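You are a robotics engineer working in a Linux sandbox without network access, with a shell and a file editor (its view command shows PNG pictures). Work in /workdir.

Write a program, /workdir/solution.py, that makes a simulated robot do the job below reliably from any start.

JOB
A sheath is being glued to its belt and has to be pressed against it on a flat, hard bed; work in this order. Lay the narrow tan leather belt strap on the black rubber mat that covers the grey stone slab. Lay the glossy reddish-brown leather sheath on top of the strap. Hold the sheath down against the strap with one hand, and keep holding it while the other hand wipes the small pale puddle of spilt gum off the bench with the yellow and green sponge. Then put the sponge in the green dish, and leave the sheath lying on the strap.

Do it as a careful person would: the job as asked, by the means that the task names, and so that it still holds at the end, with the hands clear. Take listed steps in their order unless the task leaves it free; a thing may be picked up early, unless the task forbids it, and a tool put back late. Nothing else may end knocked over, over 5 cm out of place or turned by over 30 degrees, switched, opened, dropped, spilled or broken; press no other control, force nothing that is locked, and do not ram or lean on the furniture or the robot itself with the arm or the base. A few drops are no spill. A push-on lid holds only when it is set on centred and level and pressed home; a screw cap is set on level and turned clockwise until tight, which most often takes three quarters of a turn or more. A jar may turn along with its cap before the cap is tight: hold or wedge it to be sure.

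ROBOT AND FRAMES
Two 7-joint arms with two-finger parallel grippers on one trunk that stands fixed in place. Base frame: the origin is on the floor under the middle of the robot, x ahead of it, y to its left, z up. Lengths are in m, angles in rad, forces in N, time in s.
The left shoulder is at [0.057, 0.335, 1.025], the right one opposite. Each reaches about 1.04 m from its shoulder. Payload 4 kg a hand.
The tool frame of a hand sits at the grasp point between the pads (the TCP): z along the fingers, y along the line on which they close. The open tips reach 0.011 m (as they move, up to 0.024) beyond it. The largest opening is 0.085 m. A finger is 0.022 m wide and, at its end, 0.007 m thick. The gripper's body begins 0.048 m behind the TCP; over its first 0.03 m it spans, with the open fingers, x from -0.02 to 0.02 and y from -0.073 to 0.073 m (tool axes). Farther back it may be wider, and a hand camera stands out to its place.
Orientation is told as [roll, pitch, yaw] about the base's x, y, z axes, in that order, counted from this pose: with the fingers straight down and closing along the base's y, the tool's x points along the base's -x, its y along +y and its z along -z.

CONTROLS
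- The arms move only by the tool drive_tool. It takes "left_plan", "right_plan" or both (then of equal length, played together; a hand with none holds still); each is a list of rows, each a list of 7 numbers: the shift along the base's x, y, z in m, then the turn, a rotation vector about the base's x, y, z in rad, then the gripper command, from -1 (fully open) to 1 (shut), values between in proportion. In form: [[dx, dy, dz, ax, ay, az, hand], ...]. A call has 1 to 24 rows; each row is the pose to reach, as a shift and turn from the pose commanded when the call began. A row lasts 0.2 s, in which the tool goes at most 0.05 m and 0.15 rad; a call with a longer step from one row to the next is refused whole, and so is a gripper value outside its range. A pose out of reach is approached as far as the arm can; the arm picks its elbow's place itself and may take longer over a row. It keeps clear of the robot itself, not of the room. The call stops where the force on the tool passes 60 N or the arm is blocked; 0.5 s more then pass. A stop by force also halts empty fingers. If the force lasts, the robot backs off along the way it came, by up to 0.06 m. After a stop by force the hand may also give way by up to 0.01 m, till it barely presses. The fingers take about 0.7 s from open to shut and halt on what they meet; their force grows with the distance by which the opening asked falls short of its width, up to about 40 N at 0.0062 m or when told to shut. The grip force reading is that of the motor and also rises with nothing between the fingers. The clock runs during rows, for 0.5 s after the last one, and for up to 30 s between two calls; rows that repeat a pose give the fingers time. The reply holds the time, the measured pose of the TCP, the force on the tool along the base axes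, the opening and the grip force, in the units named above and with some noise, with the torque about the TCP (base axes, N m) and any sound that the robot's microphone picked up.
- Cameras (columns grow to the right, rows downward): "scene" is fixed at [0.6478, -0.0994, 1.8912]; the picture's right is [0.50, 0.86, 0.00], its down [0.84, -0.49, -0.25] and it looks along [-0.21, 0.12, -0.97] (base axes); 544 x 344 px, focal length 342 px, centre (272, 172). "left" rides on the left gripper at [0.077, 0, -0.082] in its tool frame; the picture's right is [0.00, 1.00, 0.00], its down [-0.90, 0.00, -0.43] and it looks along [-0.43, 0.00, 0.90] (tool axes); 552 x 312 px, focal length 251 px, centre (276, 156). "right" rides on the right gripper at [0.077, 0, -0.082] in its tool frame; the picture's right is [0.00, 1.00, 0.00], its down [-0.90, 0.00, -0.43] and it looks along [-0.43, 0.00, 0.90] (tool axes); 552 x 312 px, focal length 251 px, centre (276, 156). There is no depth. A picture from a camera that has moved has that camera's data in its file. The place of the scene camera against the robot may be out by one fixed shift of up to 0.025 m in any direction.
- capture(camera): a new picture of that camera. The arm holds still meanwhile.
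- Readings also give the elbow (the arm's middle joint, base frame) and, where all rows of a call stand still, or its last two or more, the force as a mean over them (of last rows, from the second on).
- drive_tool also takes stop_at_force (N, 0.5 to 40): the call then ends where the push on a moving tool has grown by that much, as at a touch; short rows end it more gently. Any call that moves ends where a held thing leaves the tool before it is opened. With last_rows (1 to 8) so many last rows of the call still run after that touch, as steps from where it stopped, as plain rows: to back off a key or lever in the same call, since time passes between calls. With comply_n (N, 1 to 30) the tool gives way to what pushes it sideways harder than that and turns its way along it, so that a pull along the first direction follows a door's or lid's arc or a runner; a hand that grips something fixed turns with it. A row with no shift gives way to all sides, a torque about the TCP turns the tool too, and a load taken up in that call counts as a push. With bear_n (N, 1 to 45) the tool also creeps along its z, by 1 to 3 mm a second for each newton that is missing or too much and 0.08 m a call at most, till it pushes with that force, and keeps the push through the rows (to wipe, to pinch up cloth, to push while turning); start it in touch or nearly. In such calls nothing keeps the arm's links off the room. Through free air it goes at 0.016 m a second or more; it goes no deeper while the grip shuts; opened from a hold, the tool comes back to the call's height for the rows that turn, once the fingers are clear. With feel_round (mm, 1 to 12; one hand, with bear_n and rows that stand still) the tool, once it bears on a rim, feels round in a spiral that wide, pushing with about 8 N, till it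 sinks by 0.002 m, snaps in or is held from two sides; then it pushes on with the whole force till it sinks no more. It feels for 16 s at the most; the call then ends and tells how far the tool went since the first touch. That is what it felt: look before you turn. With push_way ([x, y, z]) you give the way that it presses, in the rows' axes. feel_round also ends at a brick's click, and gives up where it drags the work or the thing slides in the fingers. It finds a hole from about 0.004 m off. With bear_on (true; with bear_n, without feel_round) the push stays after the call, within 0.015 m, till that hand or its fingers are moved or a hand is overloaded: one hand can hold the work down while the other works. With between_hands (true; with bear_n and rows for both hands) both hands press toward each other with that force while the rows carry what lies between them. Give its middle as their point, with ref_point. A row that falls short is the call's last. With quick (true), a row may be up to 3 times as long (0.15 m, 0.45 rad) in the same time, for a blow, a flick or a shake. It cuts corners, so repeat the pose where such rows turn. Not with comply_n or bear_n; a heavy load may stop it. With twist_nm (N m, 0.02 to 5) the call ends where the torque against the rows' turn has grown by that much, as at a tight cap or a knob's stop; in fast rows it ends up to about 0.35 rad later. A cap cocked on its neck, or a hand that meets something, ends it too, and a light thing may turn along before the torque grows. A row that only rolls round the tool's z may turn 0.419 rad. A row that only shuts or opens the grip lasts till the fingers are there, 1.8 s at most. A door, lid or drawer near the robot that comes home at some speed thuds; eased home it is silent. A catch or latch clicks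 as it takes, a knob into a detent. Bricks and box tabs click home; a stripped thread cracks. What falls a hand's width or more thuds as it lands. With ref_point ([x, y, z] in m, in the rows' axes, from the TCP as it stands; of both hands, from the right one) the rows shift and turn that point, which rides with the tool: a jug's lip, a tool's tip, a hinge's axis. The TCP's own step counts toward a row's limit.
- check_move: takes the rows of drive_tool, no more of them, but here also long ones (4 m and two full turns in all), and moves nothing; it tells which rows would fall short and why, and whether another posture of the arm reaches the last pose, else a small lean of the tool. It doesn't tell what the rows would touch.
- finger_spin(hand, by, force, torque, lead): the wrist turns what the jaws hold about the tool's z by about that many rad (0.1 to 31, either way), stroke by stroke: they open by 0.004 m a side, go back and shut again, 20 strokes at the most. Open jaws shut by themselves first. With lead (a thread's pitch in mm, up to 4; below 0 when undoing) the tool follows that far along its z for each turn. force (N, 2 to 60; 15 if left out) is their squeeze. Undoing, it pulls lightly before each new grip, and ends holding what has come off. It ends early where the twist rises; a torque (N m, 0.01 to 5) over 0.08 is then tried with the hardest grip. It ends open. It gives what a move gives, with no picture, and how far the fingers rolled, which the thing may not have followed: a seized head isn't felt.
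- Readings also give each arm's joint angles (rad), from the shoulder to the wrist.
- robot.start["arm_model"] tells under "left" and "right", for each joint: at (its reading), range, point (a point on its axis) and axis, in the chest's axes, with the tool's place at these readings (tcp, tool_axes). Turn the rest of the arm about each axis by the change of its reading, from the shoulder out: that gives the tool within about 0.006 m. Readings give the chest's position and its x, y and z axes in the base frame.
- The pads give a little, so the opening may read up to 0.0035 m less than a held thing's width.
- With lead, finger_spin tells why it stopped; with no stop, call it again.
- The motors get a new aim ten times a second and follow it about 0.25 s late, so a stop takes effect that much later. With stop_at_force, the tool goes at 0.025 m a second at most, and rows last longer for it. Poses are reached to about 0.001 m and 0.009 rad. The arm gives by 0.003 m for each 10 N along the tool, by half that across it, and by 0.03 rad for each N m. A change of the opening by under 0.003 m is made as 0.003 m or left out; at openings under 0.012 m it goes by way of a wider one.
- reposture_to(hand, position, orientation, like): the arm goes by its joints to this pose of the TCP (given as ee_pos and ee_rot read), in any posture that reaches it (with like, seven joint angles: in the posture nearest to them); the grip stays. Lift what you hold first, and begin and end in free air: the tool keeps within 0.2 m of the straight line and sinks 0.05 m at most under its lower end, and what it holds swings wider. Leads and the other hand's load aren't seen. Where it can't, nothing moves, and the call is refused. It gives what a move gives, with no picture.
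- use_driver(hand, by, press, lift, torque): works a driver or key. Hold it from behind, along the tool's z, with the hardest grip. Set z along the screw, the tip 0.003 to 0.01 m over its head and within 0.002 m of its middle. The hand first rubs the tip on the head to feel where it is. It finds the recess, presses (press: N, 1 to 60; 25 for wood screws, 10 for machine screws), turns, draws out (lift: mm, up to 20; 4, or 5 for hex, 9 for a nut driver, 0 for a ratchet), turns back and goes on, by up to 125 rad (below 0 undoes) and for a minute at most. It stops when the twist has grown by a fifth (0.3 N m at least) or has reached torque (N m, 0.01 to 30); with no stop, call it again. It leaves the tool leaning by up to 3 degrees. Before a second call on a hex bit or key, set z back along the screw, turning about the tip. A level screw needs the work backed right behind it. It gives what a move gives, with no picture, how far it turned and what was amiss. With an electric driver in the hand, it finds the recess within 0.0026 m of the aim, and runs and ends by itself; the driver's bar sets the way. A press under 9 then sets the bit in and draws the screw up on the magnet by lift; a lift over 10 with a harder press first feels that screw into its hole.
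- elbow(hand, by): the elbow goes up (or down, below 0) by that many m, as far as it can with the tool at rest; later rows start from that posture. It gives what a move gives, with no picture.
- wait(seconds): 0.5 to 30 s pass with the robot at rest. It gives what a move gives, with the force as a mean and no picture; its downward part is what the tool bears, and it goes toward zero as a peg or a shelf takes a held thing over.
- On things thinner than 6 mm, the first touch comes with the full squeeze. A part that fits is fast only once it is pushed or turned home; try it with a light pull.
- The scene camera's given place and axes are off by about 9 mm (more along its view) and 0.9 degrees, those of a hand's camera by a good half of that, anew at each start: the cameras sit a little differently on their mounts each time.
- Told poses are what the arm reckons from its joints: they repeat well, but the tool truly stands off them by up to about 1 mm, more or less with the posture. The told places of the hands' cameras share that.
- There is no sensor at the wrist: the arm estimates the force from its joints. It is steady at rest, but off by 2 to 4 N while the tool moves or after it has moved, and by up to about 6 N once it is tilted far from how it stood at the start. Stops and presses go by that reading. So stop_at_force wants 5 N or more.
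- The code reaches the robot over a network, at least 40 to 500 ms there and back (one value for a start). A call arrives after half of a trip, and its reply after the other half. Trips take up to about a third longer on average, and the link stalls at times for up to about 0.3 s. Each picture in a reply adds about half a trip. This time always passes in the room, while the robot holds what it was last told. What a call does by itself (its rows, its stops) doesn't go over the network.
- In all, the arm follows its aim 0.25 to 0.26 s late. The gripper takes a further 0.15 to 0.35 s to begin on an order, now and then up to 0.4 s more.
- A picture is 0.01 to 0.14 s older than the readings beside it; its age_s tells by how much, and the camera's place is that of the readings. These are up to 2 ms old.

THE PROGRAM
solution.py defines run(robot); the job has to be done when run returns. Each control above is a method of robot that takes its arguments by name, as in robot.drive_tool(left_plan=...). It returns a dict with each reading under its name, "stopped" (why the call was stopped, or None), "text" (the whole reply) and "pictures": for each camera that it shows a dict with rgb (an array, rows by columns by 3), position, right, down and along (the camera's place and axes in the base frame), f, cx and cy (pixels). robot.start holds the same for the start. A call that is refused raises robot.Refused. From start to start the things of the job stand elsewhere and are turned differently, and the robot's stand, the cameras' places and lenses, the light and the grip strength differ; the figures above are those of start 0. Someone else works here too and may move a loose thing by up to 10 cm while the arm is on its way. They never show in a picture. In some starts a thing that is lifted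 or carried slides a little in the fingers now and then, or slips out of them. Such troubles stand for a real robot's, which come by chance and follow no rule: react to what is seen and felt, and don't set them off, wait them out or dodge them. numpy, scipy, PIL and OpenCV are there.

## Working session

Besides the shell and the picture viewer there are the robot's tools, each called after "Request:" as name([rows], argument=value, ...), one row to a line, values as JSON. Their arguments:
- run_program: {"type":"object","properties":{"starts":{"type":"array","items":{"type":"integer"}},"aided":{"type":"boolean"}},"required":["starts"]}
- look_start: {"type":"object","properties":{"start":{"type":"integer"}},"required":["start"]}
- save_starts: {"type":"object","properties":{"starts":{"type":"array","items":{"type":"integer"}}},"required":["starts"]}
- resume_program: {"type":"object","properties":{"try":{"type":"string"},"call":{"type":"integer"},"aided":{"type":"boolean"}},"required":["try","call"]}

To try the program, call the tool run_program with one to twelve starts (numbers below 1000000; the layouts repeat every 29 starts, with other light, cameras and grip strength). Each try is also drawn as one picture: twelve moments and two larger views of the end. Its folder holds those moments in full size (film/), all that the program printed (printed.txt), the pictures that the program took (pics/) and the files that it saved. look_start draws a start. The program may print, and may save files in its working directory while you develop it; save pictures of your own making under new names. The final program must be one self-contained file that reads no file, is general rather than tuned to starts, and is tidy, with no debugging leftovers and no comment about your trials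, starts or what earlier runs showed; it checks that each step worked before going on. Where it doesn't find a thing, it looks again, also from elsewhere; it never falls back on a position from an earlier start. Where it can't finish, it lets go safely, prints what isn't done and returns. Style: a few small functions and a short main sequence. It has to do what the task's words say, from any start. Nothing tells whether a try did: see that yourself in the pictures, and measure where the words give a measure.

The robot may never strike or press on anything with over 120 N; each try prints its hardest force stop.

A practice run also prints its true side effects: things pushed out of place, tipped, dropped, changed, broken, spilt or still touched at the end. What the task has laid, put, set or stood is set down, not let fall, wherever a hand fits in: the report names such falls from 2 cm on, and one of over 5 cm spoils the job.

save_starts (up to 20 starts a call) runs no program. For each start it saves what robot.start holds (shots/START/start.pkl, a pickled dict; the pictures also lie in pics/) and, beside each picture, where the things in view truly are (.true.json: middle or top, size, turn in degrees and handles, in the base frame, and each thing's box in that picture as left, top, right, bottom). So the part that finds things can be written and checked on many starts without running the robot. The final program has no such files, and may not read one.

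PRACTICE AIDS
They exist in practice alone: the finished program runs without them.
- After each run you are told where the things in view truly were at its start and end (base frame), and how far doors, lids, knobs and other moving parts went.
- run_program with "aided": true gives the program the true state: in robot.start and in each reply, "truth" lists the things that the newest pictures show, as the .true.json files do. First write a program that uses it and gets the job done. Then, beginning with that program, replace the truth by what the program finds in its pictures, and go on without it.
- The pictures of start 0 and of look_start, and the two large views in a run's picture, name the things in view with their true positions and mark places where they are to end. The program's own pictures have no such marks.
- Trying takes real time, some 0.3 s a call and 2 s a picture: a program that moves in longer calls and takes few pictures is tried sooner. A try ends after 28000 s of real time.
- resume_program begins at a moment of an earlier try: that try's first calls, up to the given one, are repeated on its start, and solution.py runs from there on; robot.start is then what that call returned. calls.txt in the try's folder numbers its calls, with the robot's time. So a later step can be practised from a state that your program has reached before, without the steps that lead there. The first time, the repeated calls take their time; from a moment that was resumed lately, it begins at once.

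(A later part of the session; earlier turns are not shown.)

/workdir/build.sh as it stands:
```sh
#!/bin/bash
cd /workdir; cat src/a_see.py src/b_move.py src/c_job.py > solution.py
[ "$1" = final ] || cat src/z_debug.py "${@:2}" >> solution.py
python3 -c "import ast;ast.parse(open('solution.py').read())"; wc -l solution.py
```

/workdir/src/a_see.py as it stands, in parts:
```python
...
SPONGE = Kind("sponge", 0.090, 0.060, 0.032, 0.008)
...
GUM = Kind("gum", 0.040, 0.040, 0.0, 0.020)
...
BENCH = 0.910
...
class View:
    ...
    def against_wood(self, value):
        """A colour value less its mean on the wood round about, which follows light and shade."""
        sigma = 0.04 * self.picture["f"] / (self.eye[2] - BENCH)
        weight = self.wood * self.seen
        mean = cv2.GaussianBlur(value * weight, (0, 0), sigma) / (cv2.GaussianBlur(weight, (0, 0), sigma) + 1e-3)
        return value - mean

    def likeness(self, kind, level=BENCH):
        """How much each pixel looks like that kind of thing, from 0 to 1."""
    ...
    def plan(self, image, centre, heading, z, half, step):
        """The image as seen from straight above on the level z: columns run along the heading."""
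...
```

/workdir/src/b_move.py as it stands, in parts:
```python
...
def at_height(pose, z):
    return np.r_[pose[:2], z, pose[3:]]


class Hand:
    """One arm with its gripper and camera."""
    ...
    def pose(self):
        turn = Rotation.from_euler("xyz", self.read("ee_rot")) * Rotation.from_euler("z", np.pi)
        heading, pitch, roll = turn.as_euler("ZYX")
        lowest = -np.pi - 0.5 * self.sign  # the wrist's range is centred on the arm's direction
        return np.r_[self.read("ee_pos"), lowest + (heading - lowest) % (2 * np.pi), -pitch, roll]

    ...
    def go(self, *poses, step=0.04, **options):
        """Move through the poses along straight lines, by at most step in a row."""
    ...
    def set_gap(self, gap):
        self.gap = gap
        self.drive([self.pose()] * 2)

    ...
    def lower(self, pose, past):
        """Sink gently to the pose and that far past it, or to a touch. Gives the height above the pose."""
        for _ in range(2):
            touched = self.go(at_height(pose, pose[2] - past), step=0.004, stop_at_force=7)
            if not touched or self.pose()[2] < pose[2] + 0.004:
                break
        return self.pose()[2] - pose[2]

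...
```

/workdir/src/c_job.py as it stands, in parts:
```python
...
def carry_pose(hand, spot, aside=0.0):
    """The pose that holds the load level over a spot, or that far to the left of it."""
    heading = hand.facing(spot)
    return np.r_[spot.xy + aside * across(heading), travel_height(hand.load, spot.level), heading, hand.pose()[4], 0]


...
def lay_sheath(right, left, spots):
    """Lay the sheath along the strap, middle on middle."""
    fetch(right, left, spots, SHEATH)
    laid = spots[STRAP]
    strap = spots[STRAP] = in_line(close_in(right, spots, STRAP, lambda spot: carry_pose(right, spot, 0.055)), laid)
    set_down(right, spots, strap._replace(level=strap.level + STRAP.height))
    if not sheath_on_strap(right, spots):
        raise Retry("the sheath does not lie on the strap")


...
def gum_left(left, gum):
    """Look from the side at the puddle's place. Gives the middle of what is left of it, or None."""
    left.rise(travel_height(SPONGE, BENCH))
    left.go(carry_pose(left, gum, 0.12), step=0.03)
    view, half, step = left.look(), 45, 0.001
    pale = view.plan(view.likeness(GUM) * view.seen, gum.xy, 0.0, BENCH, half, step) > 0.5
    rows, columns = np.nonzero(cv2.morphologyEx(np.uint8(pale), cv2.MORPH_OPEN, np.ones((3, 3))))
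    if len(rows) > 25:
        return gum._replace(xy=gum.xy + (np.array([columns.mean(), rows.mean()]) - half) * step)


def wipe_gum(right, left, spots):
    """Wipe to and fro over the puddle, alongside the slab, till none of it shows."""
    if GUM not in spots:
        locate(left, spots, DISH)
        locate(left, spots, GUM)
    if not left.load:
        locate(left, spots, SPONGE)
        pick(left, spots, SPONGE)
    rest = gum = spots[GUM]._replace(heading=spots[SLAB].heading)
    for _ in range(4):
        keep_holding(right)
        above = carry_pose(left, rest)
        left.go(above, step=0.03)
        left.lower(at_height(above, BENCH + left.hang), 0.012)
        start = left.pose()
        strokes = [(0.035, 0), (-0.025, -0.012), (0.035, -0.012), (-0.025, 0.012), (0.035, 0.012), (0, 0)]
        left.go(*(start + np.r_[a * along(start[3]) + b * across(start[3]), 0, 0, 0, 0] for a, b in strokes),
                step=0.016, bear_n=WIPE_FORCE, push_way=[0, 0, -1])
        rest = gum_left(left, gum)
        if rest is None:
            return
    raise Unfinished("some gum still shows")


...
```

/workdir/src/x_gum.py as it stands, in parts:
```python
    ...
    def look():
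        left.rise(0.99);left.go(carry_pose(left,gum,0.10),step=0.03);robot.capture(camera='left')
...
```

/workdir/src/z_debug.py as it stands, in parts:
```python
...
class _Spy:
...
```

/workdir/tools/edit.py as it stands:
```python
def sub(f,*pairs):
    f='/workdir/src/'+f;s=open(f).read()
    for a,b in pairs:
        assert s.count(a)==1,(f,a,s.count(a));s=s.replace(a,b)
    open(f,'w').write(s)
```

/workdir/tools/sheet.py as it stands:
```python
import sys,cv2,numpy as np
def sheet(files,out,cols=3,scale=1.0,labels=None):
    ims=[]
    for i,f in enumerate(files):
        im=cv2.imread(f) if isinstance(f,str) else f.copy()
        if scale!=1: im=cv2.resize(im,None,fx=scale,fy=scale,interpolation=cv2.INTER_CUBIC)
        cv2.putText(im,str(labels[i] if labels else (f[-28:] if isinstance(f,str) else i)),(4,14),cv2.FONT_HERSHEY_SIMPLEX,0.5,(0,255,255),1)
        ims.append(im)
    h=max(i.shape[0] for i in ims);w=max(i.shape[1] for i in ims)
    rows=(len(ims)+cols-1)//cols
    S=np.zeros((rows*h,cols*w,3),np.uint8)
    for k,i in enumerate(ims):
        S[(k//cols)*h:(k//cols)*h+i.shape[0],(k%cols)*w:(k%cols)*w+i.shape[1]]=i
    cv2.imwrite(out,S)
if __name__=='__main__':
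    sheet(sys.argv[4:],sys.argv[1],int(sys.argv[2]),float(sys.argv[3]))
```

View /workdir/view/a.png

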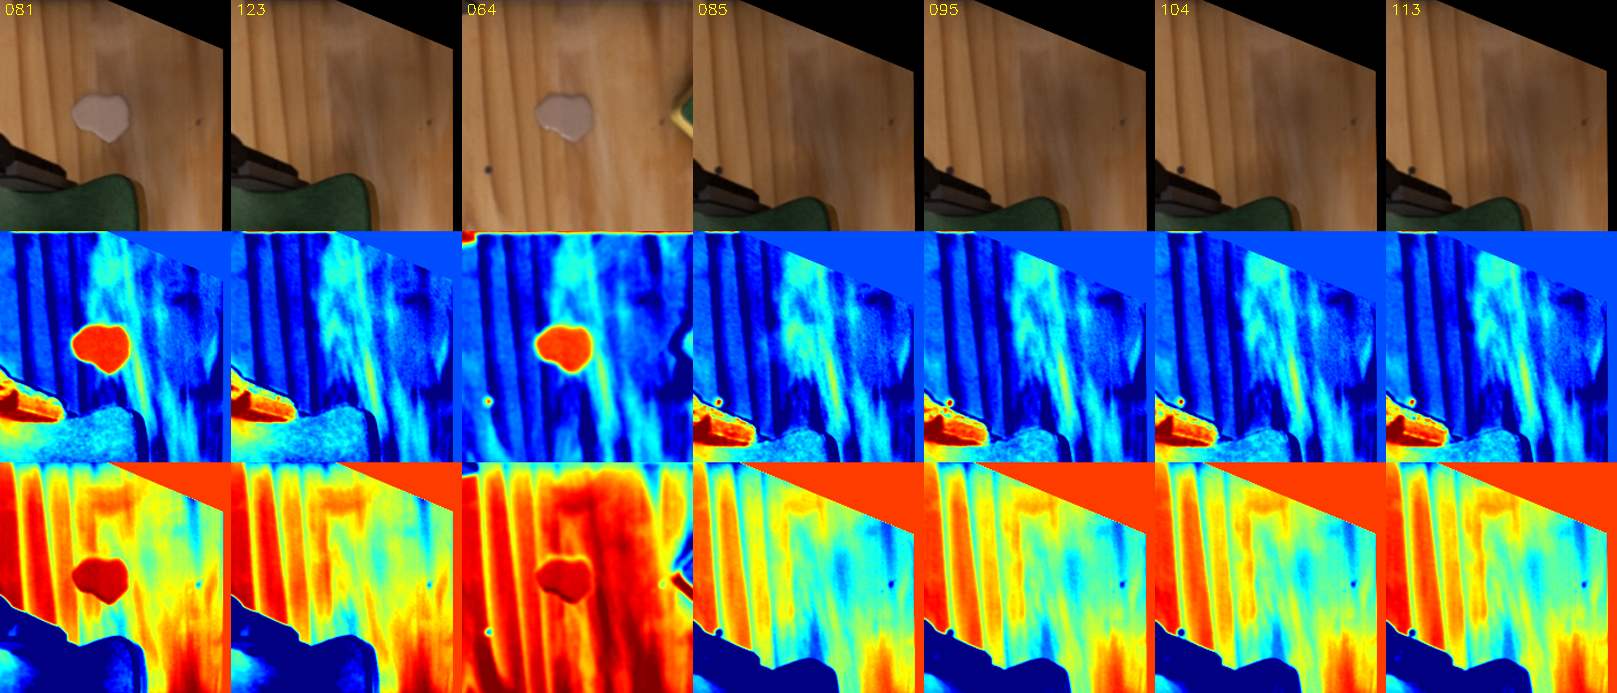

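```bash
cd /workdir && python3 - <<'E'
import sys;sys.path.insert(0,'tools')
from edit import sub
sub('c_job.py',
('''    left.go(carry_pose(left, gum, 0.12), step=0.03)
    view, half, step = left.look(), 45, 0.001
    pale = view.plan(view.likeness(GUM) * view.seen, gum.xy, 0.0, BENCH, half, step) > 0.5
''','''    left.go(carry_pose(left, gum, 0.11), step=0.03)
    view, half, step = left.look(), 38, 0.001
    thick = view.likeness(GUM) * (view.against_wood(view.yellow) < -0.22) * view.seen
    pale = view.plan(thick, gum.xy, 0.0, BENCH, half, step) > 0.5
'''),
('''for a, b in strokes),''','''for a, b in strokes * 2),'''),
('carry_pose(right, spot, 0.055)','carry_pose(right, spot, 0.07)'),
)
E
./build.sh dev
```

```text
701 solution.py
```

Request:
run_program(starts=[0,3,16,20], aided=true)

```text
start 0: the program ran to its end; ended at 207 s after 103 calls; force stops 0; side effects: sponge was dropped, not set down; sponge was let fall 15 cm into its place; picture: runs/011_start0/film.png
truly, at the start (base frame, m): leather strap middle [0.528, 0.109, 0.912], turned 5.0 degrees; pounding mat middle [0.622, -0.235, 0.948], turned -179.0 degrees; russet sheath middle [0.56, 0.18, 0.919], turned 180.0 degrees; sponge middle [0.651, 0.005, 0.926]; green dish middle [0.499, 0.32, 0.922], turned 81.0 degrees; pack of chalk middle [0.665, -0.139, 0.963], turned 175.0 degrees; granite slab middle [0.625, -0.23, 0.927], turned 180.0 degrees; pack of tracing film middle [0.685, -0.132, 0.955], turned -178.0 degrees; glue bottle middle [0.711, 0.434, 0.929], turned -171.0 degrees; bag of blue beads middle [0.78, 0.259, 0.93]
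truly, at the end (base frame, m): leather strap middle [0.612, -0.245, 0.953], turned 0.0 degrees; pounding mat middle [0.623, -0.235, 0.948], turned -179.0 degrees; russet sheath middle [0.603, -0.245, 0.964], turned 179.0 degrees; sponge middle [0.418, 0.103, 0.926]; green dish middle [0.499, 0.32, 0.922], turned 81.0 degrees; granite slab middle [0.625, -0.23, 0.927], turned 180.0 degrees; press ram middle [0.59, -0.535, 1.123], slid to 0.0 (shut 0.0, open 0.023); yellow note middle [0.246, 0.73, 0.92], its own corners [[0.295, 0.76, 0.91], [0.195, 0.757, 0.91], [0.197, 0.699, 0.91], [0.297, 0.702, 0.91]], 87% lying open; pack of chalk middle [0.666, -0.139, 0.963], turned 175.0 degrees; pack of tracing film middle [0.686, -0.132, 0.955], turned -178.0 degrees; glue bottle middle [0.711, 0.434, 0.929], turned -171.0 degrees; yellow note middle [0.676, 0.651, 0.911], its own corners [[0.698, 0.706, 0.91], [0.617, 0.663, 0.911], [0.653, 0.596, 0.91], [0.734, 0.639, 0.91]], 100% lying open
truly, parts that move: press ram slides from 0 (shut) to 23 (open) mm: 0 at the start, 0 to 0 on the way, 0 at the end; press lever turns from 0 (shut) to 26 (open) degrees: -0 at the start, -0 to -0 on the way, -0 at the end
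trying again: the fingers have missed the strap
done

start 3: the program ran to its end; ended at 154 s after 86 calls; force stops 0; side effects: sponge tipped; sponge on the floor; sponge was dropped, not set down; picture: runs/011_start3/film.png
truly, at the start (base frame, m): leather strap middle [0.559, 0.01, 0.912], turned 180.0 degrees; pounding mat middle [0.622, -0.335, 0.948], turned -179.0 degrees; russet sheath middle [0.56, 0.08, 0.919], turned 180.0 degrees; sponge middle [0.656, -0.113, 0.926]; green dish middle [0.544, 0.266, 0.922], turned -125.0 degrees; pack of chalk middle [0.665, -0.239, 0.963], turned 175.0 degrees; pack of tracing film middle [0.685, -0.232, 0.955], turned -178.0 degrees; granite slab middle [0.625, -0.33, 0.927], turned 180.0 degrees
truly, at the end (base frame, m): pounding mat middle [0.622, -0.335, 0.948], turned -179.0 degrees; russet sheath middle [0.609, -0.35, 0.964], turned -179.0 degrees; green dish middle [0.544, 0.266, 0.922], turned -125.0 degrees; granite slab middle [0.625, -0.33, 0.927], turned 180.0 degrees; pack of chalk middle [0.665, -0.239, 0.963], turned 175.0 degrees; pack of tracing film middle [0.686, -0.232, 0.955], turned -178.0 degrees; yellow note middle [0.675, 0.551, 0.911], its own corners [[0.698, 0.606, 0.91], [0.617, 0.563, 0.911], [0.653, 0.496, 0.91], [0.734, 0.539, 0.91]], 100% lying open; glue bottle middle [0.711, 0.334, 0.929], turned -171.0 degrees
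truly, parts that move: press ram slides from 0 (shut) to 23 (open) mm: 0 at the start, 0 to 0 on the way, 0 at the end
done

start 16: the program ran to its end; ended at 224 s after 120 calls; force stops 0; side effects: sponge tipped; sponge on the floor; sponge was dropped, not set down; picture: runs/011_start16/film.png
truly, at the start (base frame, m): leather strap middle [0.559, 0.11, 0.912], turned 180.0 degrees; pounding mat middle [0.622, -0.235, 0.948], turned -179.0 degrees; russet sheath middle [0.606, 0.257, 0.919], turned -79.0 degrees; sponge middle [0.646, -0.002, 0.926]; green dish middle [0.495, 0.481, 0.922], turned 33.0 degrees; pack of chalk middle [0.665, -0.139, 0.963], turned 175.0 degrees; granite slab middle [0.625, -0.23, 0.927], turned 180.0 degrees; pack of tracing film middle [0.685, -0.132, 0.955], turned -178.0 degrees
truly, at the end (base frame, m): pounding mat middle [0.623, -0.235, 0.948], turned -179.0 degrees; russet sheath middle [0.608, -0.243, 0.964], turned 1.0 degrees; sponge middle [0.334, 0.472, 0.016]; green dish middle [0.495, 0.481, 0.922], turned 33.0 degrees; granite slab middle [0.625, -0.23, 0.927], turned 180.0 degrees; press ram middle [0.59, -0.535, 1.123], slid to 0.0 (shut 0.0, open 0.023); yellow note middle [0.246, 0.73, 0.92], its own corners [[0.295, 0.76, 0.91], [0.195, 0.757, 0.91], [0.197, 0.699, 0.91], [0.297, 0.702, 0.91]], 87% lying open; pack of chalk middle [0.666, -0.139, 0.963], turned 175.0 degrees; pack of tracing film middle [0.686, -0.132, 0.955], turned -178.0 degrees; leg cord middle [0.347, 0.804, 0.912]; glue bottle middle [0.711, 0.434, 0.929], turned -171.0 degrees; yellow note middle [0.676, 0.651, 0.911], its own corners [[0.698, 0.706, 0.91], [0.617, 0.663, 0.911], [0.653, 0.596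, 0.91], [0.734, 0.639, 0.91]], 100% lying open; long sheath middle [0.17, 0.785, 0.921], turned -169.0 degrees
truly, parts that move: press ram slides from 0 (shut) to 23 (open) mm: 0 at the start, 0 to 0 on the way, 0 at the end; press lever turns from 0 (shut) to 26 (open) degrees: -0 at the start, -0 to -0 on the way, -0 at the end; lace box lid turns from 0 (shut) to 140 (open) degrees: -0 at the start, -0 to -0 on the way, -0 at the end
trying again: stopped in row 2 (right hand): the held thing left the tool; the commanded pose is now the measured one
done

start 20: the program ran to its end; ended at 191 s after 105 calls; force stops 0; side effects: sponge is still touched; picture: runs/011_start20/film.png
truly, at the start (base frame, m): leather strap middle [0.609, 0.11, 0.912], turned 180.0 degrees; pounding mat middle [0.672, -0.235, 0.948], turned -179.0 degrees; russet sheath middle [0.61, 0.18, 0.919], turned 180.0 degrees; sponge middle [0.755, 0.025, 0.926]; green dish middle [0.537, 0.358, 0.922], turned 135.0 degrees; pack of chalk middle [0.715, -0.139, 0.963], turned 175.0 degrees; granite slab middle [0.675, -0.23, 0.927], turned 180.0 degrees; pack of tracing film middle [0.735, -0.132, 0.955], turned -178.0 degrees
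truly, at the end (base frame, m): pounding mat middle [0.673, -0.235, 0.948], turned -179.0 degrees; russet sheath middle [0.661, -0.241, 0.964], turned 179.0 degrees; sponge middle [0.365, 0.466, 1.13]; green dish middle [0.537, 0.358, 0.922], turned 135.0 degrees; granite slab middle [0.675, -0.23, 0.927], turned 180.0 degrees; press ram middle [0.64, -0.535, 1.123], slid to 0.0 (shut 0.0, open 0.023); pack of chalk middle [0.716, -0.139, 0.963], turned 175.0 degrees; pack of tracing film middle [0.736, -0.132, 0.955], turned -178.0 degrees
truly, parts that move: press ram slides from 0 (shut) to 23 (open) mm: 0 at the start, 0 to 0 on the way, 0 at the end
trying again: the sheath has slipped from the fingers
done
```

```bash
cd /workdir && for s in 0 3 16 20; do echo == $s; tail -n 17 runs/011_start$s/log.txt | grep -v " r [0-9]" | cut -c1-150; done; python3 tools/sheet.py view/a.png 3 1 $(for s in 0 3 16 20; do ls runs/011_start$s/pics/*left.png | tail -3; done)
```

```text
== 0
92 capture scene
   FIND dish scene [0.505 0.339] 0 0.910 q0.61/1.00 ERR 6.0 19.0 0.0 true [0.499, 0.32, 0.922] tilt 0
93 t192 l 5 [0.4548, 0.3386, 1.0999] rot [0.0, 0.41, 3.14] F [-0.6, 3.1, -2.0] gap 0.0851 0.0 hold15 
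94 capture left
   FIND dish hand None q-0.01/0.00  true [0.499, 0.32, 0.922] tilt 0
95 t195 l 6 [0.4704, 0.1016, 1.1004] rot [-0.0, 0.42, 3.14] F [-0.7, -0.4, -1.0] gap 0.0851 0.1 hold15 
96 capture left
   FIND dish hand [0.502 0.323] 0 0.910 q0.72/1.00 ERR 3.0 3.0 0.0 true [0.499, 0.32, 0.922] tilt 0
97 t198 l 6 [0.4523, 0.3222, 1.0996] rot [-0.0, 0.43, 3.14] F [-2.6, 0.0, -0.8] gap 0.0851 0.1 hold15 
98 capture left
   FIND dish hand [0.503 0.319] 0 0.910 q0.91/1.00 ERR 4.0 -1.0 0.0 true [0.499, 0.32, 0.922] tilt 0
101 capture right
   FIND sheath hand [ 0.6   -0.248] -1 0.951 q0.91/0.85 q0.96/0.84 ERR -2.9 -3.1 0.0 true [0.603, -0.245, 0.964] tilt 0
102 t205 l 5 [0.3704, 0.4795, 1.1596] rot [0.0, -0.0, 3.14] F [-0.7, -0.9, 0.7] gap 0.0851 0.0  
== 3
74 t138 l 2 [0.546, 0.2759, 0.9527] rot [0.0, 0.29, -3.14] F [-0.8, -0.9, -0.1] gap 0.0699 0.1 hold16 
75 t139 l 3 [0.5454, 0.276, 1.0119] rot [0.0, 0.28, -3.14] F [-1.8, -0.3, -1.9] gap 0.0699 0.0 hold15 
76 t140 l 3 [0.4946, 0.2757, 1.0994] rot [0.0, 0.43, 3.14] F [-2.5, -1.1, -0.4] gap 0.0847 0.0 hold15 
77 capture left
   FIND dish hand None q0.16/1.00  true [0.544, 0.266, 0.922] tilt 0
78 t143 l 7 [0.3697, 0.4807, 1.1609] rot [0.0, -0.0, 3.14] F [0.5, -2.0, 0.8] gap 0.0853 0.0 hold14 
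79 capture scene
   FIND dish scene [0.552 0.289] 0 0.910 q0.65/1.00 ERR 8.0 23.0 0.0 true [0.544, 0.266, 0.922] tilt 0
80 t146 l 7 [0.5026, 0.2904, 1.0994] rot [-0.0, 0.42, 3.14] F [-1.5, -0.9, -0.9] gap 0.0853 0.0 hold14 
81 capture left
   FIND dish hand [0.545 0.268] 0 0.910 q0.93/1.00 ERR 1.0 2.0 0.0 true [0.544, 0.266, 0.922] tilt 0
84 capture right
   FIND sheath hand [ 0.607 -0.354] 1 0.951 q0.90/0.85 q0.98/0.84 ERR -2.1 -4.0 0.0 true [0.609, -0.35, 0.964] tilt 0
85 t152 l 6 [0.3701, 0.479, 1.1605] rot [-0.0, 0.0, -3.14] F [-1.0, 0.6, 1.2] gap 0.0853 0.1  
== 16
108 t210 l 2 [0.4956, 0.4892, 0.9495] rot [-0.0, 0.08, 3.14] F [-0.7, 0.6, -1.5] gap 0.0704 0.2 hold15 
109 t211 l 4 [0.4947, 0.4894, 1.0085] rot [-0.0, 0.08, 3.14] F [0.2, 2.0, -1.7] gap 0.0699 0.0 hold15 
110 t212 l 3 [0.4457, 0.4887, 1.0998] rot [-0.01, 0.42, -3.14] F [0.8, 1.4, -0.2] gap 0.0851 0.1 hold15 
111 capture left
   FIND dish hand None q0.12/1.00  true [0.495, 0.481, 0.922] tilt 0
112 t214 l 4 [0.3695, 0.4802, 1.1604] rot [0.01, 0.0, -3.14] F [-1.0, 0.7, -0.9] gap 0.0851 0.2 hold15 
113 capture scene
   FIND dish scene [0.502 0.442] 0 0.910 q0.77/1.00 ERR 7.0 -39.0 0.0 true [0.495, 0.481, 0.922] tilt 0
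114 t216 l 4 [0.4518, 0.4415, 1.0993] rot [-0.0, 0.41, -3.14] F [0.1, 3.4, -1.0] gap 0.0851 0.2 hold15 
115 capture left
   FIND dish hand [0.5   0.483] 0 0.910 q0.34/1.00 ERR 5.0 2.0 0.0 true [0.495, 0.481, 0.922] tilt 0
118 capture right
   FIND sheath hand [ 0.612 -0.242] 1 0.951 q0.85/0.84 q0.92/0.85 ERR 3.8 0.4 0.5 true [0.608, -0.243, 0.964] tilt 0
119 t222 l 4 [0.3691, 0.4803, 1.1598] rot [0.0, 0.01, 3.14] F [0.4, 0.8, -0.7] gap 0.0851 0.2  
== 20
94 capture left
   FIND dish hand [0.54  0.363] 0 0.910 q0.68/0.94 ERR 3.0 5.0 0.0 true [0.537, 0.358, 0.922] tilt 0
95 t176 l 7 [0.4905, 0.3619, 1.1] rot [-0.0, 0.42, 3.14] F [0.1, 1.5, 1.8] gap 0.0852 0.1 hold14 
96 capture left
   FIND dish hand None q0.10/1.00  true [0.537, 0.358, 0.922] tilt 0
97 t180 l 8 [0.6294, 0.1017, 1.1005] rot [0.0, 0.42, -3.14] F [-0.1, 1.6, 1.6] gap 0.0852 0.1 hold14 
98 capture left
   FIND dish hand None q0.02/0.91  true [0.537, 0.358, 0.922] tilt 0
99 t183 l 8 [0.4694, 0.3485, 1.1] rot [0.0, 0.42, -3.14] F [-1.0, 1.0, 0.9] gap 0.0852 0.0 hold14 
100 capture left
   FIND dish hand [0.539 0.361] 0 0.910 q0.32/1.00 ERR 2.0 3.0 0.0 true [0.537, 0.358, 0.922] tilt 0
103 capture right
   FIND sheath hand [ 0.659 -0.243] -1 0.951 q0.86/0.86 q0.97/0.84 ERR -2.0 -2.0 0.0 true [0.661, -0.241, 0.964] tilt 0
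104 t189 l 5 [0.3703, 0.4798, 1.1599] rot [0.0, 0.0, -3.14] F [0.1, 1.0, 0.7] gap 0.0852 0.1  
```

View /workdir/view/a.png

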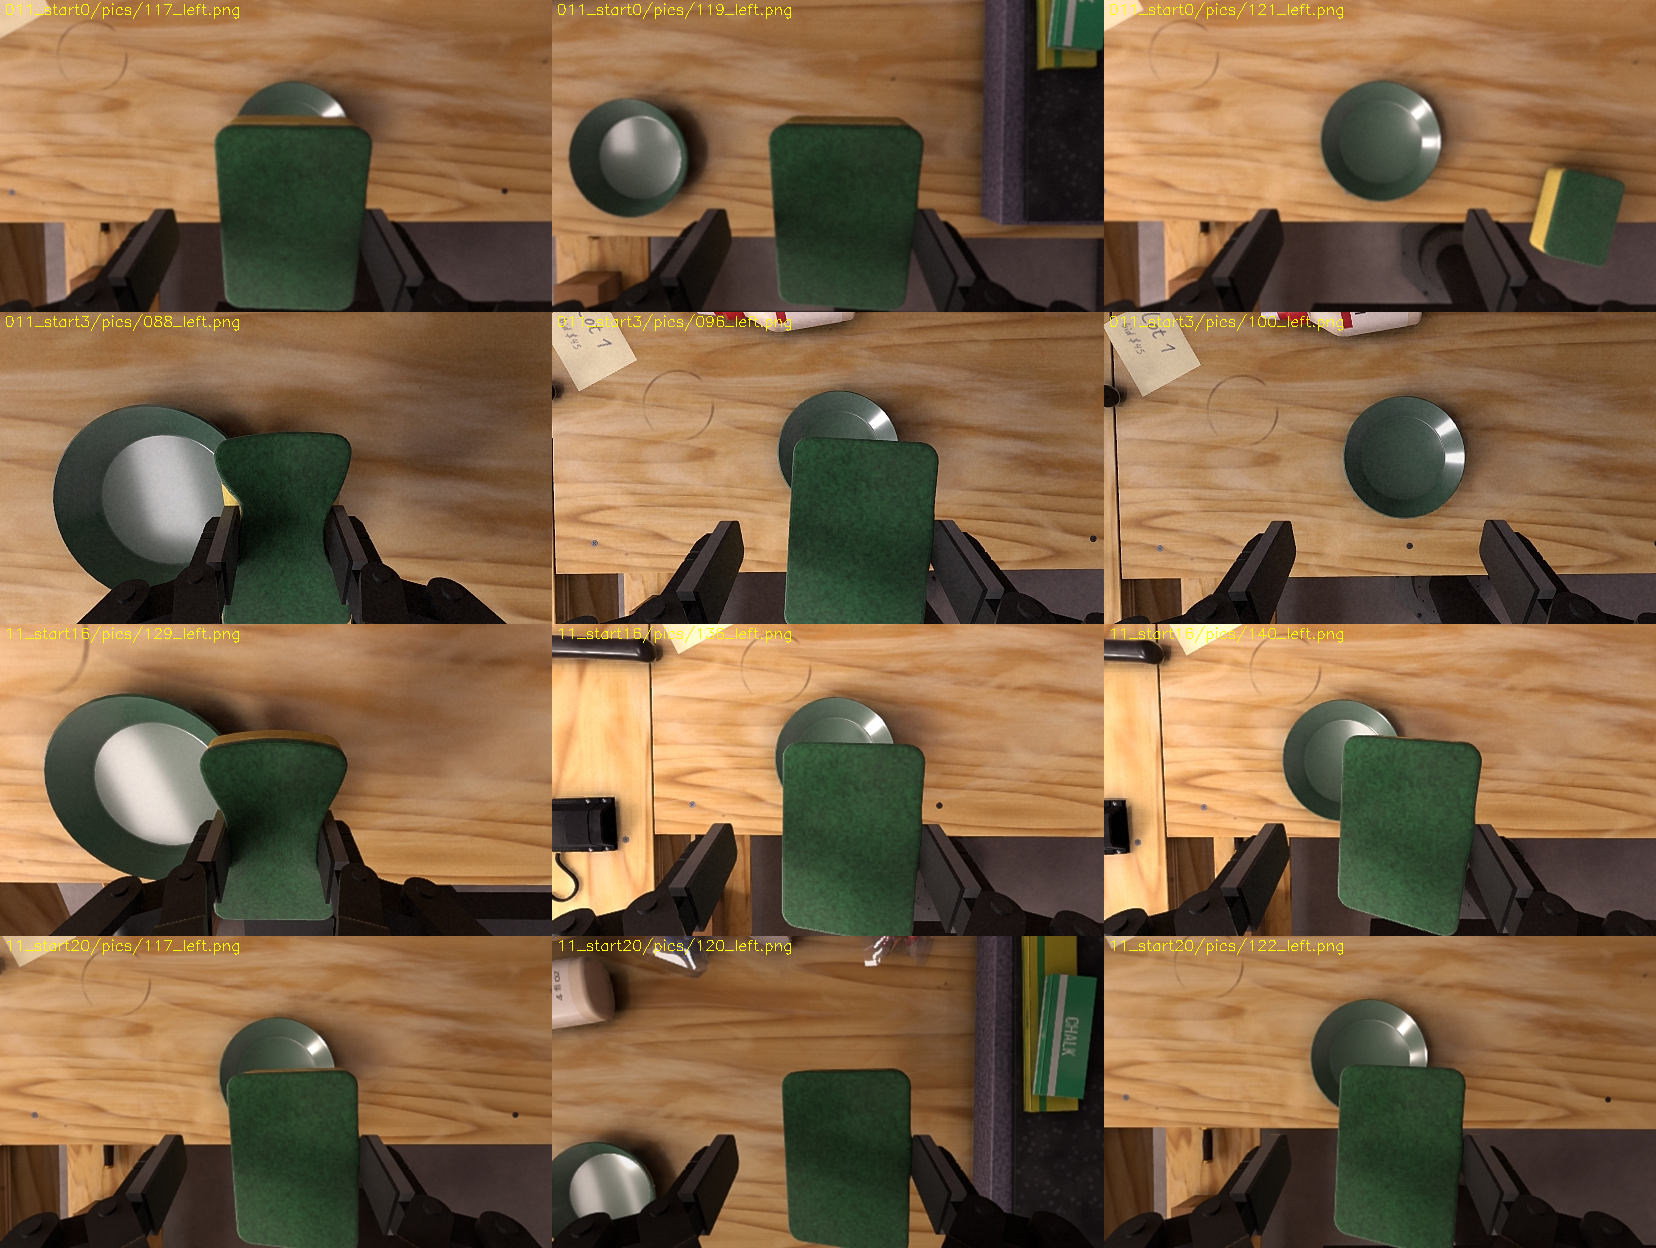

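```bash
cd /workdir && for s in 0 3 16 20; do echo == $s; grep -B12 -A1 -m1 "l 2 .*gap 0.0\(69\|70\)" runs/011_start$s/log.txt | cut -c1-150; done
```

```text
== 0
== 3
63 t115 l 14 [0.5106, -0.0798, 0.951] rot [0.0, 0.28, 3.14] F [-1.4, 0.8, 2.3] gap 0.042 6.3 hold14 stopped in row 13 (left hand): touch
64 t120 l 22 [0.5254, -0.0749, 0.9456] rot [0.0, 0.29, -3.14] F [0.3, -0.7, 4.4] gap 0.0423 7.0 hold15 
65 t125 l 22 [0.5357, -0.0714, 0.9452] rot [-0.0, 0.28, -3.14] F [-0.9, -0.4, 5.9] gap 0.0423 7.3 hold15 
66 t126 l 2 [0.5138, -0.0788, 0.9453] rot [0.0, 0.29, -3.14] F [2.0, 1.8, 5.5] gap 0.0423 6.7 hold16 
67 t127 l 3 [0.5104, -0.0798, 0.9857] rot [-0.0, 0.28, -3.14] F [-0.5, -1.8, -1.2] gap 0.0415 4.7 hold15 
68 t129 l 4 [0.5112, 0.0289, 0.9902] rot [-0.0, 0.28, -3.14] F [-0.9, 0.1, -0.8] gap 0.0415 5.1 hold16 
69 capture left
70 t131 l 6 [0.5451, 0.188, 0.9902] rot [0.0, 0.28, -3.14] F [-0.5, -0.9, 1.1] gap 0.0415 5.1 hold16 
71 capture left
   FIND dish hand [0.545 0.276] 0 0.910 q0.56/0.64 ERR 1.0 10.0 0.0 true [0.544, 0.266, 0.922] tilt 0
72 t133 l 3 [0.5451, 0.276, 0.9937] rot [0.0, 0.28, -3.14] F [-0.4, -1.4, -0.6] gap 0.0415 5.1 hold16 
73 t136 l 14 [0.5456, 0.2758, 0.953] rot [0.0, 0.29, -3.14] F [-2.3, -0.5, 3.8] gap 0.042 6.7 hold16 stopped in row 13 (left hand): touch
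74 t138 l 2 [0.546, 0.2759, 0.9527] rot [0.0, 0.29, -3.14] F [-0.8, -0.9, -0.1] gap 0.0699 0.1 hold16 
75 t139 l 3 [0.5454, 0.276, 1.0119] rot [0.0, 0.28, -3.14] F [-1.8, -0.3, -1.9] gap 0.0699 0.0 hold15 
== 16
97 t186 l 15 [0.5116, 0.0174, 0.9453] rot [0.01, 0.09, -3.13] F [0.0, 0.7, 3.6] gap 0.0412 8.0 hold15 stopped in row 15 (left hand): touch
98 t191 l 22 [0.5262, 0.0232, 0.942] rot [0.0, 0.09, -3.13] F [3.0, 2.8, 5.3] gap 0.0416 8.4 hold15 
99 t196 l 22 [0.5364, 0.0274, 0.9414] rot [0.0, 0.08, -3.13] F [0.4, 3.3, 6.0] gap 0.0416 8.1 hold14 
100 t197 l 2 [0.5151, 0.0192, 0.9417] rot [0.0, 0.09, -3.13] F [4.5, 2.9, 6.3] gap 0.0416 8.5 hold15 
101 t198 l 3 [0.511, 0.0182, 0.9857] rot [0.0, 0.08, -3.13] F [0.0, 1.2, -2.7] gap 0.0407 6.0 hold15 
102 t199 l 4 [0.5105, 0.1277, 0.9907] rot [0.0, 0.08, -3.13] F [0.0, -0.7, -0.1] gap 0.0407 5.8 hold15 
103 capture left
104 t203 l 10 [0.4986, 0.4011, 0.9894] rot [-0.0, 0.08, 3.14] F [-0.3, -0.3, -0.5] gap 0.0407 5.7 hold15 
105 capture left
   FIND dish hand [0.495 0.489] 0 0.910 q0.59/0.63 ERR 0.0 8.0 0.0 true [0.495, 0.481, 0.922] tilt 0
106 t204 l 3 [0.4951, 0.4891, 0.9944] rot [0.01, 0.08, -3.14] F [0.5, 0.0, 0.4] gap 0.0407 6.1 hold14 
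107 t208 l 15 [0.4956, 0.4893, 0.9498] rot [-0.0, 0.08, 3.14] F [-0.7, -0.3, 2.9] gap 0.0412 7.4 hold15 stopped in row 14 (left hand): touch
108 t210 l 2 [0.4956, 0.4892, 0.9495] rot [-0.0, 0.08, 3.14] F [-0.7, 0.6, -1.5] gap 0.0704 0.2 hold15 
109 t211 l 4 [0.4947, 0.4894, 1.0085] rot [-0.0, 0.08, 3.14] F [0.2, 2.0, -1.7] gap 0.0699 0.0 hold15 
== 20
74 t141 l 13 [0.5607, 0.0193, 0.9502] rot [0.0, 0.47, -3.14] F [-1.5, 0.9, 6.1] gap 0.042 5.5 hold14 stopped in row 13 (left hand): touch
75 t146 l 22 [0.5736, 0.0254, 0.9507] rot [0.0, 0.48, 3.14] F [2.0, -0.2, 5.8] gap 0.0416 5.3 hold14 
76 t151 l 22 [0.5846, 0.0295, 0.9504] rot [0.0, 0.48, 3.14] F [0.8, 2.3, 5.7] gap 0.042 5.7 hold14 
77 t152 l 2 [0.5622, 0.0212, 0.9503] rot [0.0, 0.48, 3.14] F [2.4, 1.8, 6.4] gap 0.042 5.4 hold14 
78 t153 l 2 [0.5603, 0.0198, 0.9879] rot [0.0, 0.47, 3.14] F [-0.7, 0.5, 2.7] gap 0.0412 3.7 hold14 
79 t155 l 4 [0.5595, 0.1305, 0.9896] rot [-0.0, 0.47, -3.14] F [0.1, 0.5, 2.0] gap 0.0412 4.7 hold14 
80 capture left
81 t157 l 5 [0.5393, 0.2783, 0.9901] rot [0.0, 0.47, -3.14] F [-0.1, 0.0, 2.0] gap 0.0412 4.5 hold14 
82 capture left
   FIND dish hand [0.539 0.364] 0 0.910 q0.65/0.50 ERR 2.0 6.0 0.0 true [0.537, 0.358, 0.922] tilt 0
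83 t158 l 3 [0.5386, 0.3635, 0.9944] rot [0.0, 0.47, -3.14] F [-0.8, 0.2, 2.2] gap 0.0412 4.3 hold14 
84 t161 l 14 [0.5397, 0.3639, 0.954] rot [-0.0, 0.48, -3.14] F [-0.7, -1.2, 7.0] gap 0.042 6.0 hold14 stopped in row 13 (left hand): touch
85 t164 l 2 [0.5397, 0.364, 0.9543] rot [-0.0, 0.48, -3.14] F [0.4, 0.5, 1.9] gap 0.0708 0.1 hold14 
86 t165 l 3 [0.5387, 0.3636, 1.0126] rot [0.0, 0.47, -3.14] F [0.3, 0.2, 2.2] gap 0.0708 0.1 hold15 
```

```bash
cd /workdir && cat > src/x_rel.py <<'E'
def _exp(robot):
    readings=dict(robot.start)
    left=Hand.__new__(Hand)
    left.robot,left.side,left.readings=robot,'left',readings
    left.sign=1;left.shoulder=np.array([0.06,0.334,1.025]);left.gap=0.04;left.load=SPONGE;left.hang=0.0358
    cap=lambda:robot.capture(camera='left')
    p=left.pose();p[:3]=[0.495,0.481,0.994]
    left.go(p)
    left.lower(at_height(p,0.95),0.015);cap()
    left.load=None
    left.set_gap(0.07);cap()
    left.set_gap(0.085);cap()
    for dz in (0.008,0.008,0.012,0.03):
        left.go(at_height(left.pose(),left.pose()[2]+dz),step=0.004);cap()
    left.go(np.array([0.445,0.481,1.1,0,0.42,0]));cap()
def run(robot): _exp(_Spy(robot))
E
./build.sh dev src/x_rel.py
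```

```text
717 solution.py
```

Request:
resume_program(try="011_start16", call=104, aided=true)

```text
start 16: the program ran to its end; ended at 220 s after 17 calls; force stops 0; side effects: russet sheath is still touched; picture: runs/012_start16/film.png
truly, at the start (base frame, m): leather strap middle [0.559, 0.11, 0.912], turned 180.0 degrees; pounding mat middle [0.622, -0.235, 0.948], turned -179.0 degrees; russet sheath middle [0.606, 0.257, 0.919], turned -79.0 degrees; sponge middle [0.646, -0.002, 0.926]; green dish middle [0.495, 0.481, 0.922], turned 33.0 degrees; pack of chalk middle [0.665, -0.139, 0.963], turned 175.0 degrees; granite slab middle [0.625, -0.23, 0.927], turned 180.0 degrees; pack of tracing film middle [0.685, -0.132, 0.955], turned -178.0 degrees
truly, at the end (base frame, m): pounding mat middle [0.623, -0.235, 0.948], turned -179.0 degrees; russet sheath middle [0.609, -0.243, 0.964], turned 1.0 degrees; sponge middle [0.493, 0.48, 0.936]; green dish middle [0.495, 0.481, 0.922], turned 33.0 degrees; granite slab middle [0.625, -0.23, 0.927], turned 180.0 degrees; pack of chalk middle [0.666, -0.139, 0.963], turned 175.0 degrees; pack of tracing film middle [0.686, -0.132, 0.955], turned -178.0 degrees; spare oil bottle middle [0.852, -0.21, 0.983], turned -165.0 degrees; orange cap middle [0.852, -0.21, 1.047], turned -165.0 degrees; bag of wooden beads middle [0.895, -0.371, 0.938]; press ram middle [0.59, -0.535, 1.123], slid to 0.0 (shut 0.0, open 0.023); bag of red beads middle [0.794, 0.018, 0.926]; glue bottle middle [0.711, 0.434, 0.929], turned -171.0 degrees; bag of wool pads middle [0.879, -0.05, 0.926]; yellow note middle [0.676, 0.651, 0.911], its own corners [[0.698, 0.706, 0.91], [0.617, 0.663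, 0.911], [0.653, 0.596, 0.91], [0.734, 0.639, 0.91]], 100% lying open; yellow note middle [0.246, 0.73, 0.92], its own corners [[0.295, 0.76, 0.91], [0.195, 0.757, 0.91], [0.197, 0.699, 0.91], [0.297, 0.702, 0.91]], 87% lying open
truly, parts that move: press ram slides from 0 (shut) to 23 (open) mm: 0 at the start, 0 to 0 on the way, 0 at the end; press lever turns from 0 (shut) to 26 (open) degrees: -0 at the start, -0 to -0 on the way, -0 at the end; lace box lid turns from 0 (shut) to 140 (open) degrees: -0 at the start, -0 to -0 on the way, -0 at the end
```

```bash
cd /workdir && python3 tools/sheet.py view/a.png 3 1 $(ls runs/012_start16/pics/*left.png | tail -8); grep -v capture runs/012_start16/log.txt | cut -c1-120
```

```text
1 t204 l 3 [0.4949, 0.4814, 0.9941] rot [-0.0, 0.08, 3.14] F [-0.1, -0.5, 1.0] gap 0.0407 6.0 hold14 
2 t208 l 15 [0.4956, 0.4811, 0.9493] rot [-0.0, 0.08, -3.14] F [-0.8, 0.4, 2.6] gap 0.0412 7.3 hold15 stopped in row 15 
4 t210 l 2 [0.4953, 0.4812, 0.9489] rot [-0.0, 0.08, 3.14] F [-0.1, 1.2, -2.0] gap 0.0699 0.1 hold15 
6 t211 l 2 [0.4949, 0.4812, 0.9491] rot [-0.0, 0.08, -3.14] F [-0.5, 1.3, -1.7] gap 0.0851 0.1 hold15 
8 t212 l 3 [0.4948, 0.481, 0.9559] rot [-0.0, 0.08, 3.14] F [-0.3, 1.0, -0.6] gap 0.0851 0.1 hold15 
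10 t214 l 3 [0.495, 0.481, 0.9636] rot [-0.0, 0.08, 3.14] F [-1.1, 0.9, -1.5] gap 0.0851 0.1 hold15 
12 t216 l 4 [0.4948, 0.4809, 0.9759] rot [-0.0, 0.08, 3.14] F [-0.8, 2.3, -0.4] gap 0.0851 0.1 hold15 
14 t219 l 8 [0.4942, 0.4815, 1.0059] rot [-0.0, 0.08, 3.14] F [0.3, 0.2, -2.7] gap 0.0851 0.1 hold15 
16 t220 l 3 [0.4451, 0.4811, 1.0996] rot [0.0, 0.41, -3.14] F [2.3, 1.8, -1.4] gap 0.0851 0.1 hold14 
```

View /workdir/view/a.png

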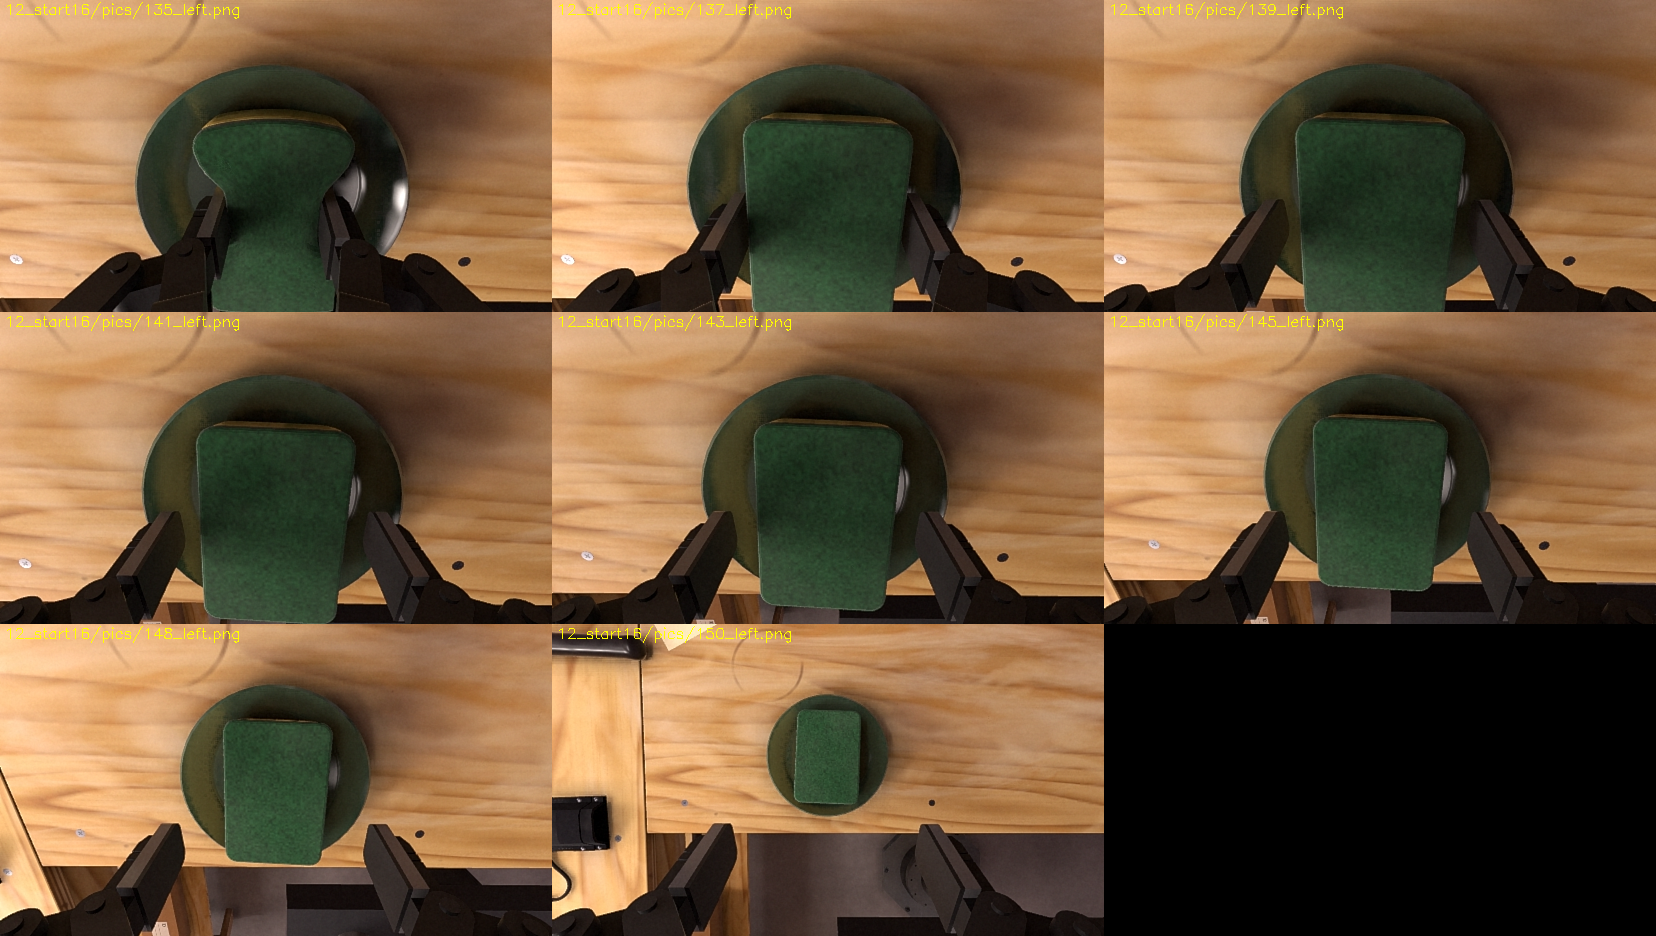

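```bash
cd /workdir && sed -i 's/\[0.495,0.481,0.994\]/[0.495,0.490,0.994]/' src/x_rel.py && ./build.sh dev src/x_rel.py
```

```text
717 solution.py
```

Request:
resume_program(try="011_start16", call=104, aided=true)

```text
start 16: the program ran to its end; ended at 219 s after 17 calls; force stops 0; side effects: russet sheath is still touched; picture: runs/013_start16/film.png
truly, at the start (base frame, m): leather strap middle [0.559, 0.11, 0.912], turned 180.0 degrees; pounding mat middle [0.622, -0.235, 0.948], turned -179.0 degrees; russet sheath middle [0.606, 0.257, 0.919], turned -79.0 degrees; sponge middle [0.646, -0.002, 0.926]; green dish middle [0.495, 0.481, 0.922], turned 33.0 degrees; pack of chalk middle [0.665, -0.139, 0.963], turned 175.0 degrees; granite slab middle [0.625, -0.23, 0.927], turned 180.0 degrees; pack of tracing film middle [0.685, -0.132, 0.955], turned -178.0 degrees
truly, at the end (base frame, m): pounding mat middle [0.623, -0.235, 0.948], turned -179.0 degrees; russet sheath middle [0.609, -0.243, 0.964], turned 1.0 degrees; sponge middle [0.493, 0.486, 0.937]; green dish middle [0.495, 0.481, 0.922], turned 33.0 degrees; granite slab middle [0.625, -0.23, 0.927], turned 180.0 degrees; pack of chalk middle [0.666, -0.139, 0.963], turned 175.0 degrees; pack of tracing film middle [0.686, -0.132, 0.955], turned -178.0 degrees; spare oil bottle middle [0.852, -0.21, 0.983], turned -165.0 degrees; orange cap middle [0.852, -0.21, 1.047], turned -165.0 degrees; bag of wooden beads middle [0.895, -0.371, 0.938]; press ram middle [0.59, -0.535, 1.123], slid to 0.0 (shut 0.0, open 0.023); bag of red beads middle [0.794, 0.018, 0.926]; glue bottle middle [0.711, 0.434, 0.929], turned -171.0 degrees; bag of wool pads middle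 [0.879, -0.05, 0.926]; yellow note middle [0.676, 0.651, 0.911], its own corners [[0.698, 0.706, 0.91], [0.617, 0.663, 0.911], [0.653, 0.596, 0.91], [0.734, 0.639, 0.91]], 100% lying open; yellow note middle [0.246, 0.73, 0.92], its own corners [[0.295, 0.76, 0.91], [0.195, 0.757, 0.91], [0.197, 0.699, 0.91], [0.297, 0.702, 0.91]], 87% lying open
truly, parts that move: press ram slides from 0 (shut) to 23 (open) mm: 0 at the start, 0 to 0 on the way, 0 at the end
```

```bash
cd /workdir && python3 tools/sheet.py view/a.png 3 1 $(ls runs/013_start16/pics/*left.png | tail -8); grep -v capture runs/013_start16/log.txt | cut -c1-120
```

```text
1 t204 l 3 [0.495, 0.4898, 0.9941] rot [-0.0, 0.08, 3.14] F [0.0, -0.6, 1.2] gap 0.0407 6.0 hold15 
2 t208 l 15 [0.4952, 0.4901, 0.9489] rot [-0.0, 0.08, 3.14] F [-0.8, 0.0, 2.9] gap 0.0412 7.9 hold15 stopped in row 15 (
4 t210 l 2 [0.4951, 0.4899, 0.9486] rot [-0.0, 0.08, 3.14] F [-0.5, 1.9, -1.9] gap 0.0704 0.3 hold15 
6 t211 l 2 [0.4948, 0.49, 0.9489] rot [-0.0, 0.08, 3.14] F [-0.7, 2.1, -1.8] gap 0.0851 0.0 hold15 
8 t212 l 3 [0.495, 0.491, 0.9562] rot [-0.0, 0.08, 3.14] F [-0.9, 0.8, -0.2] gap 0.0851 0.0 hold15 
10 t214 l 3 [0.4948, 0.4911, 0.9639] rot [-0.0, 0.08, 3.14] F [-0.6, 0.9, -1.3] gap 0.0851 0.1 hold15 
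12 t215 l 4 [0.4952, 0.4902, 0.9756] rot [-0.0, 0.08, 3.14] F [0.2, 0.6, -0.7] gap 0.0851 0.1 hold15 
14 t218 l 8 [0.4947, 0.4897, 1.0058] rot [0.0, 0.08, 3.14] F [-0.1, 0.7, -1.4] gap 0.0851 0.0 hold15 
16 t219 l 3 [0.4445, 0.4819, 1.0992] rot [-0.01, 0.42, 3.14] F [0.6, 0.7, -1.1] gap 0.0851 0.1 hold14 
```

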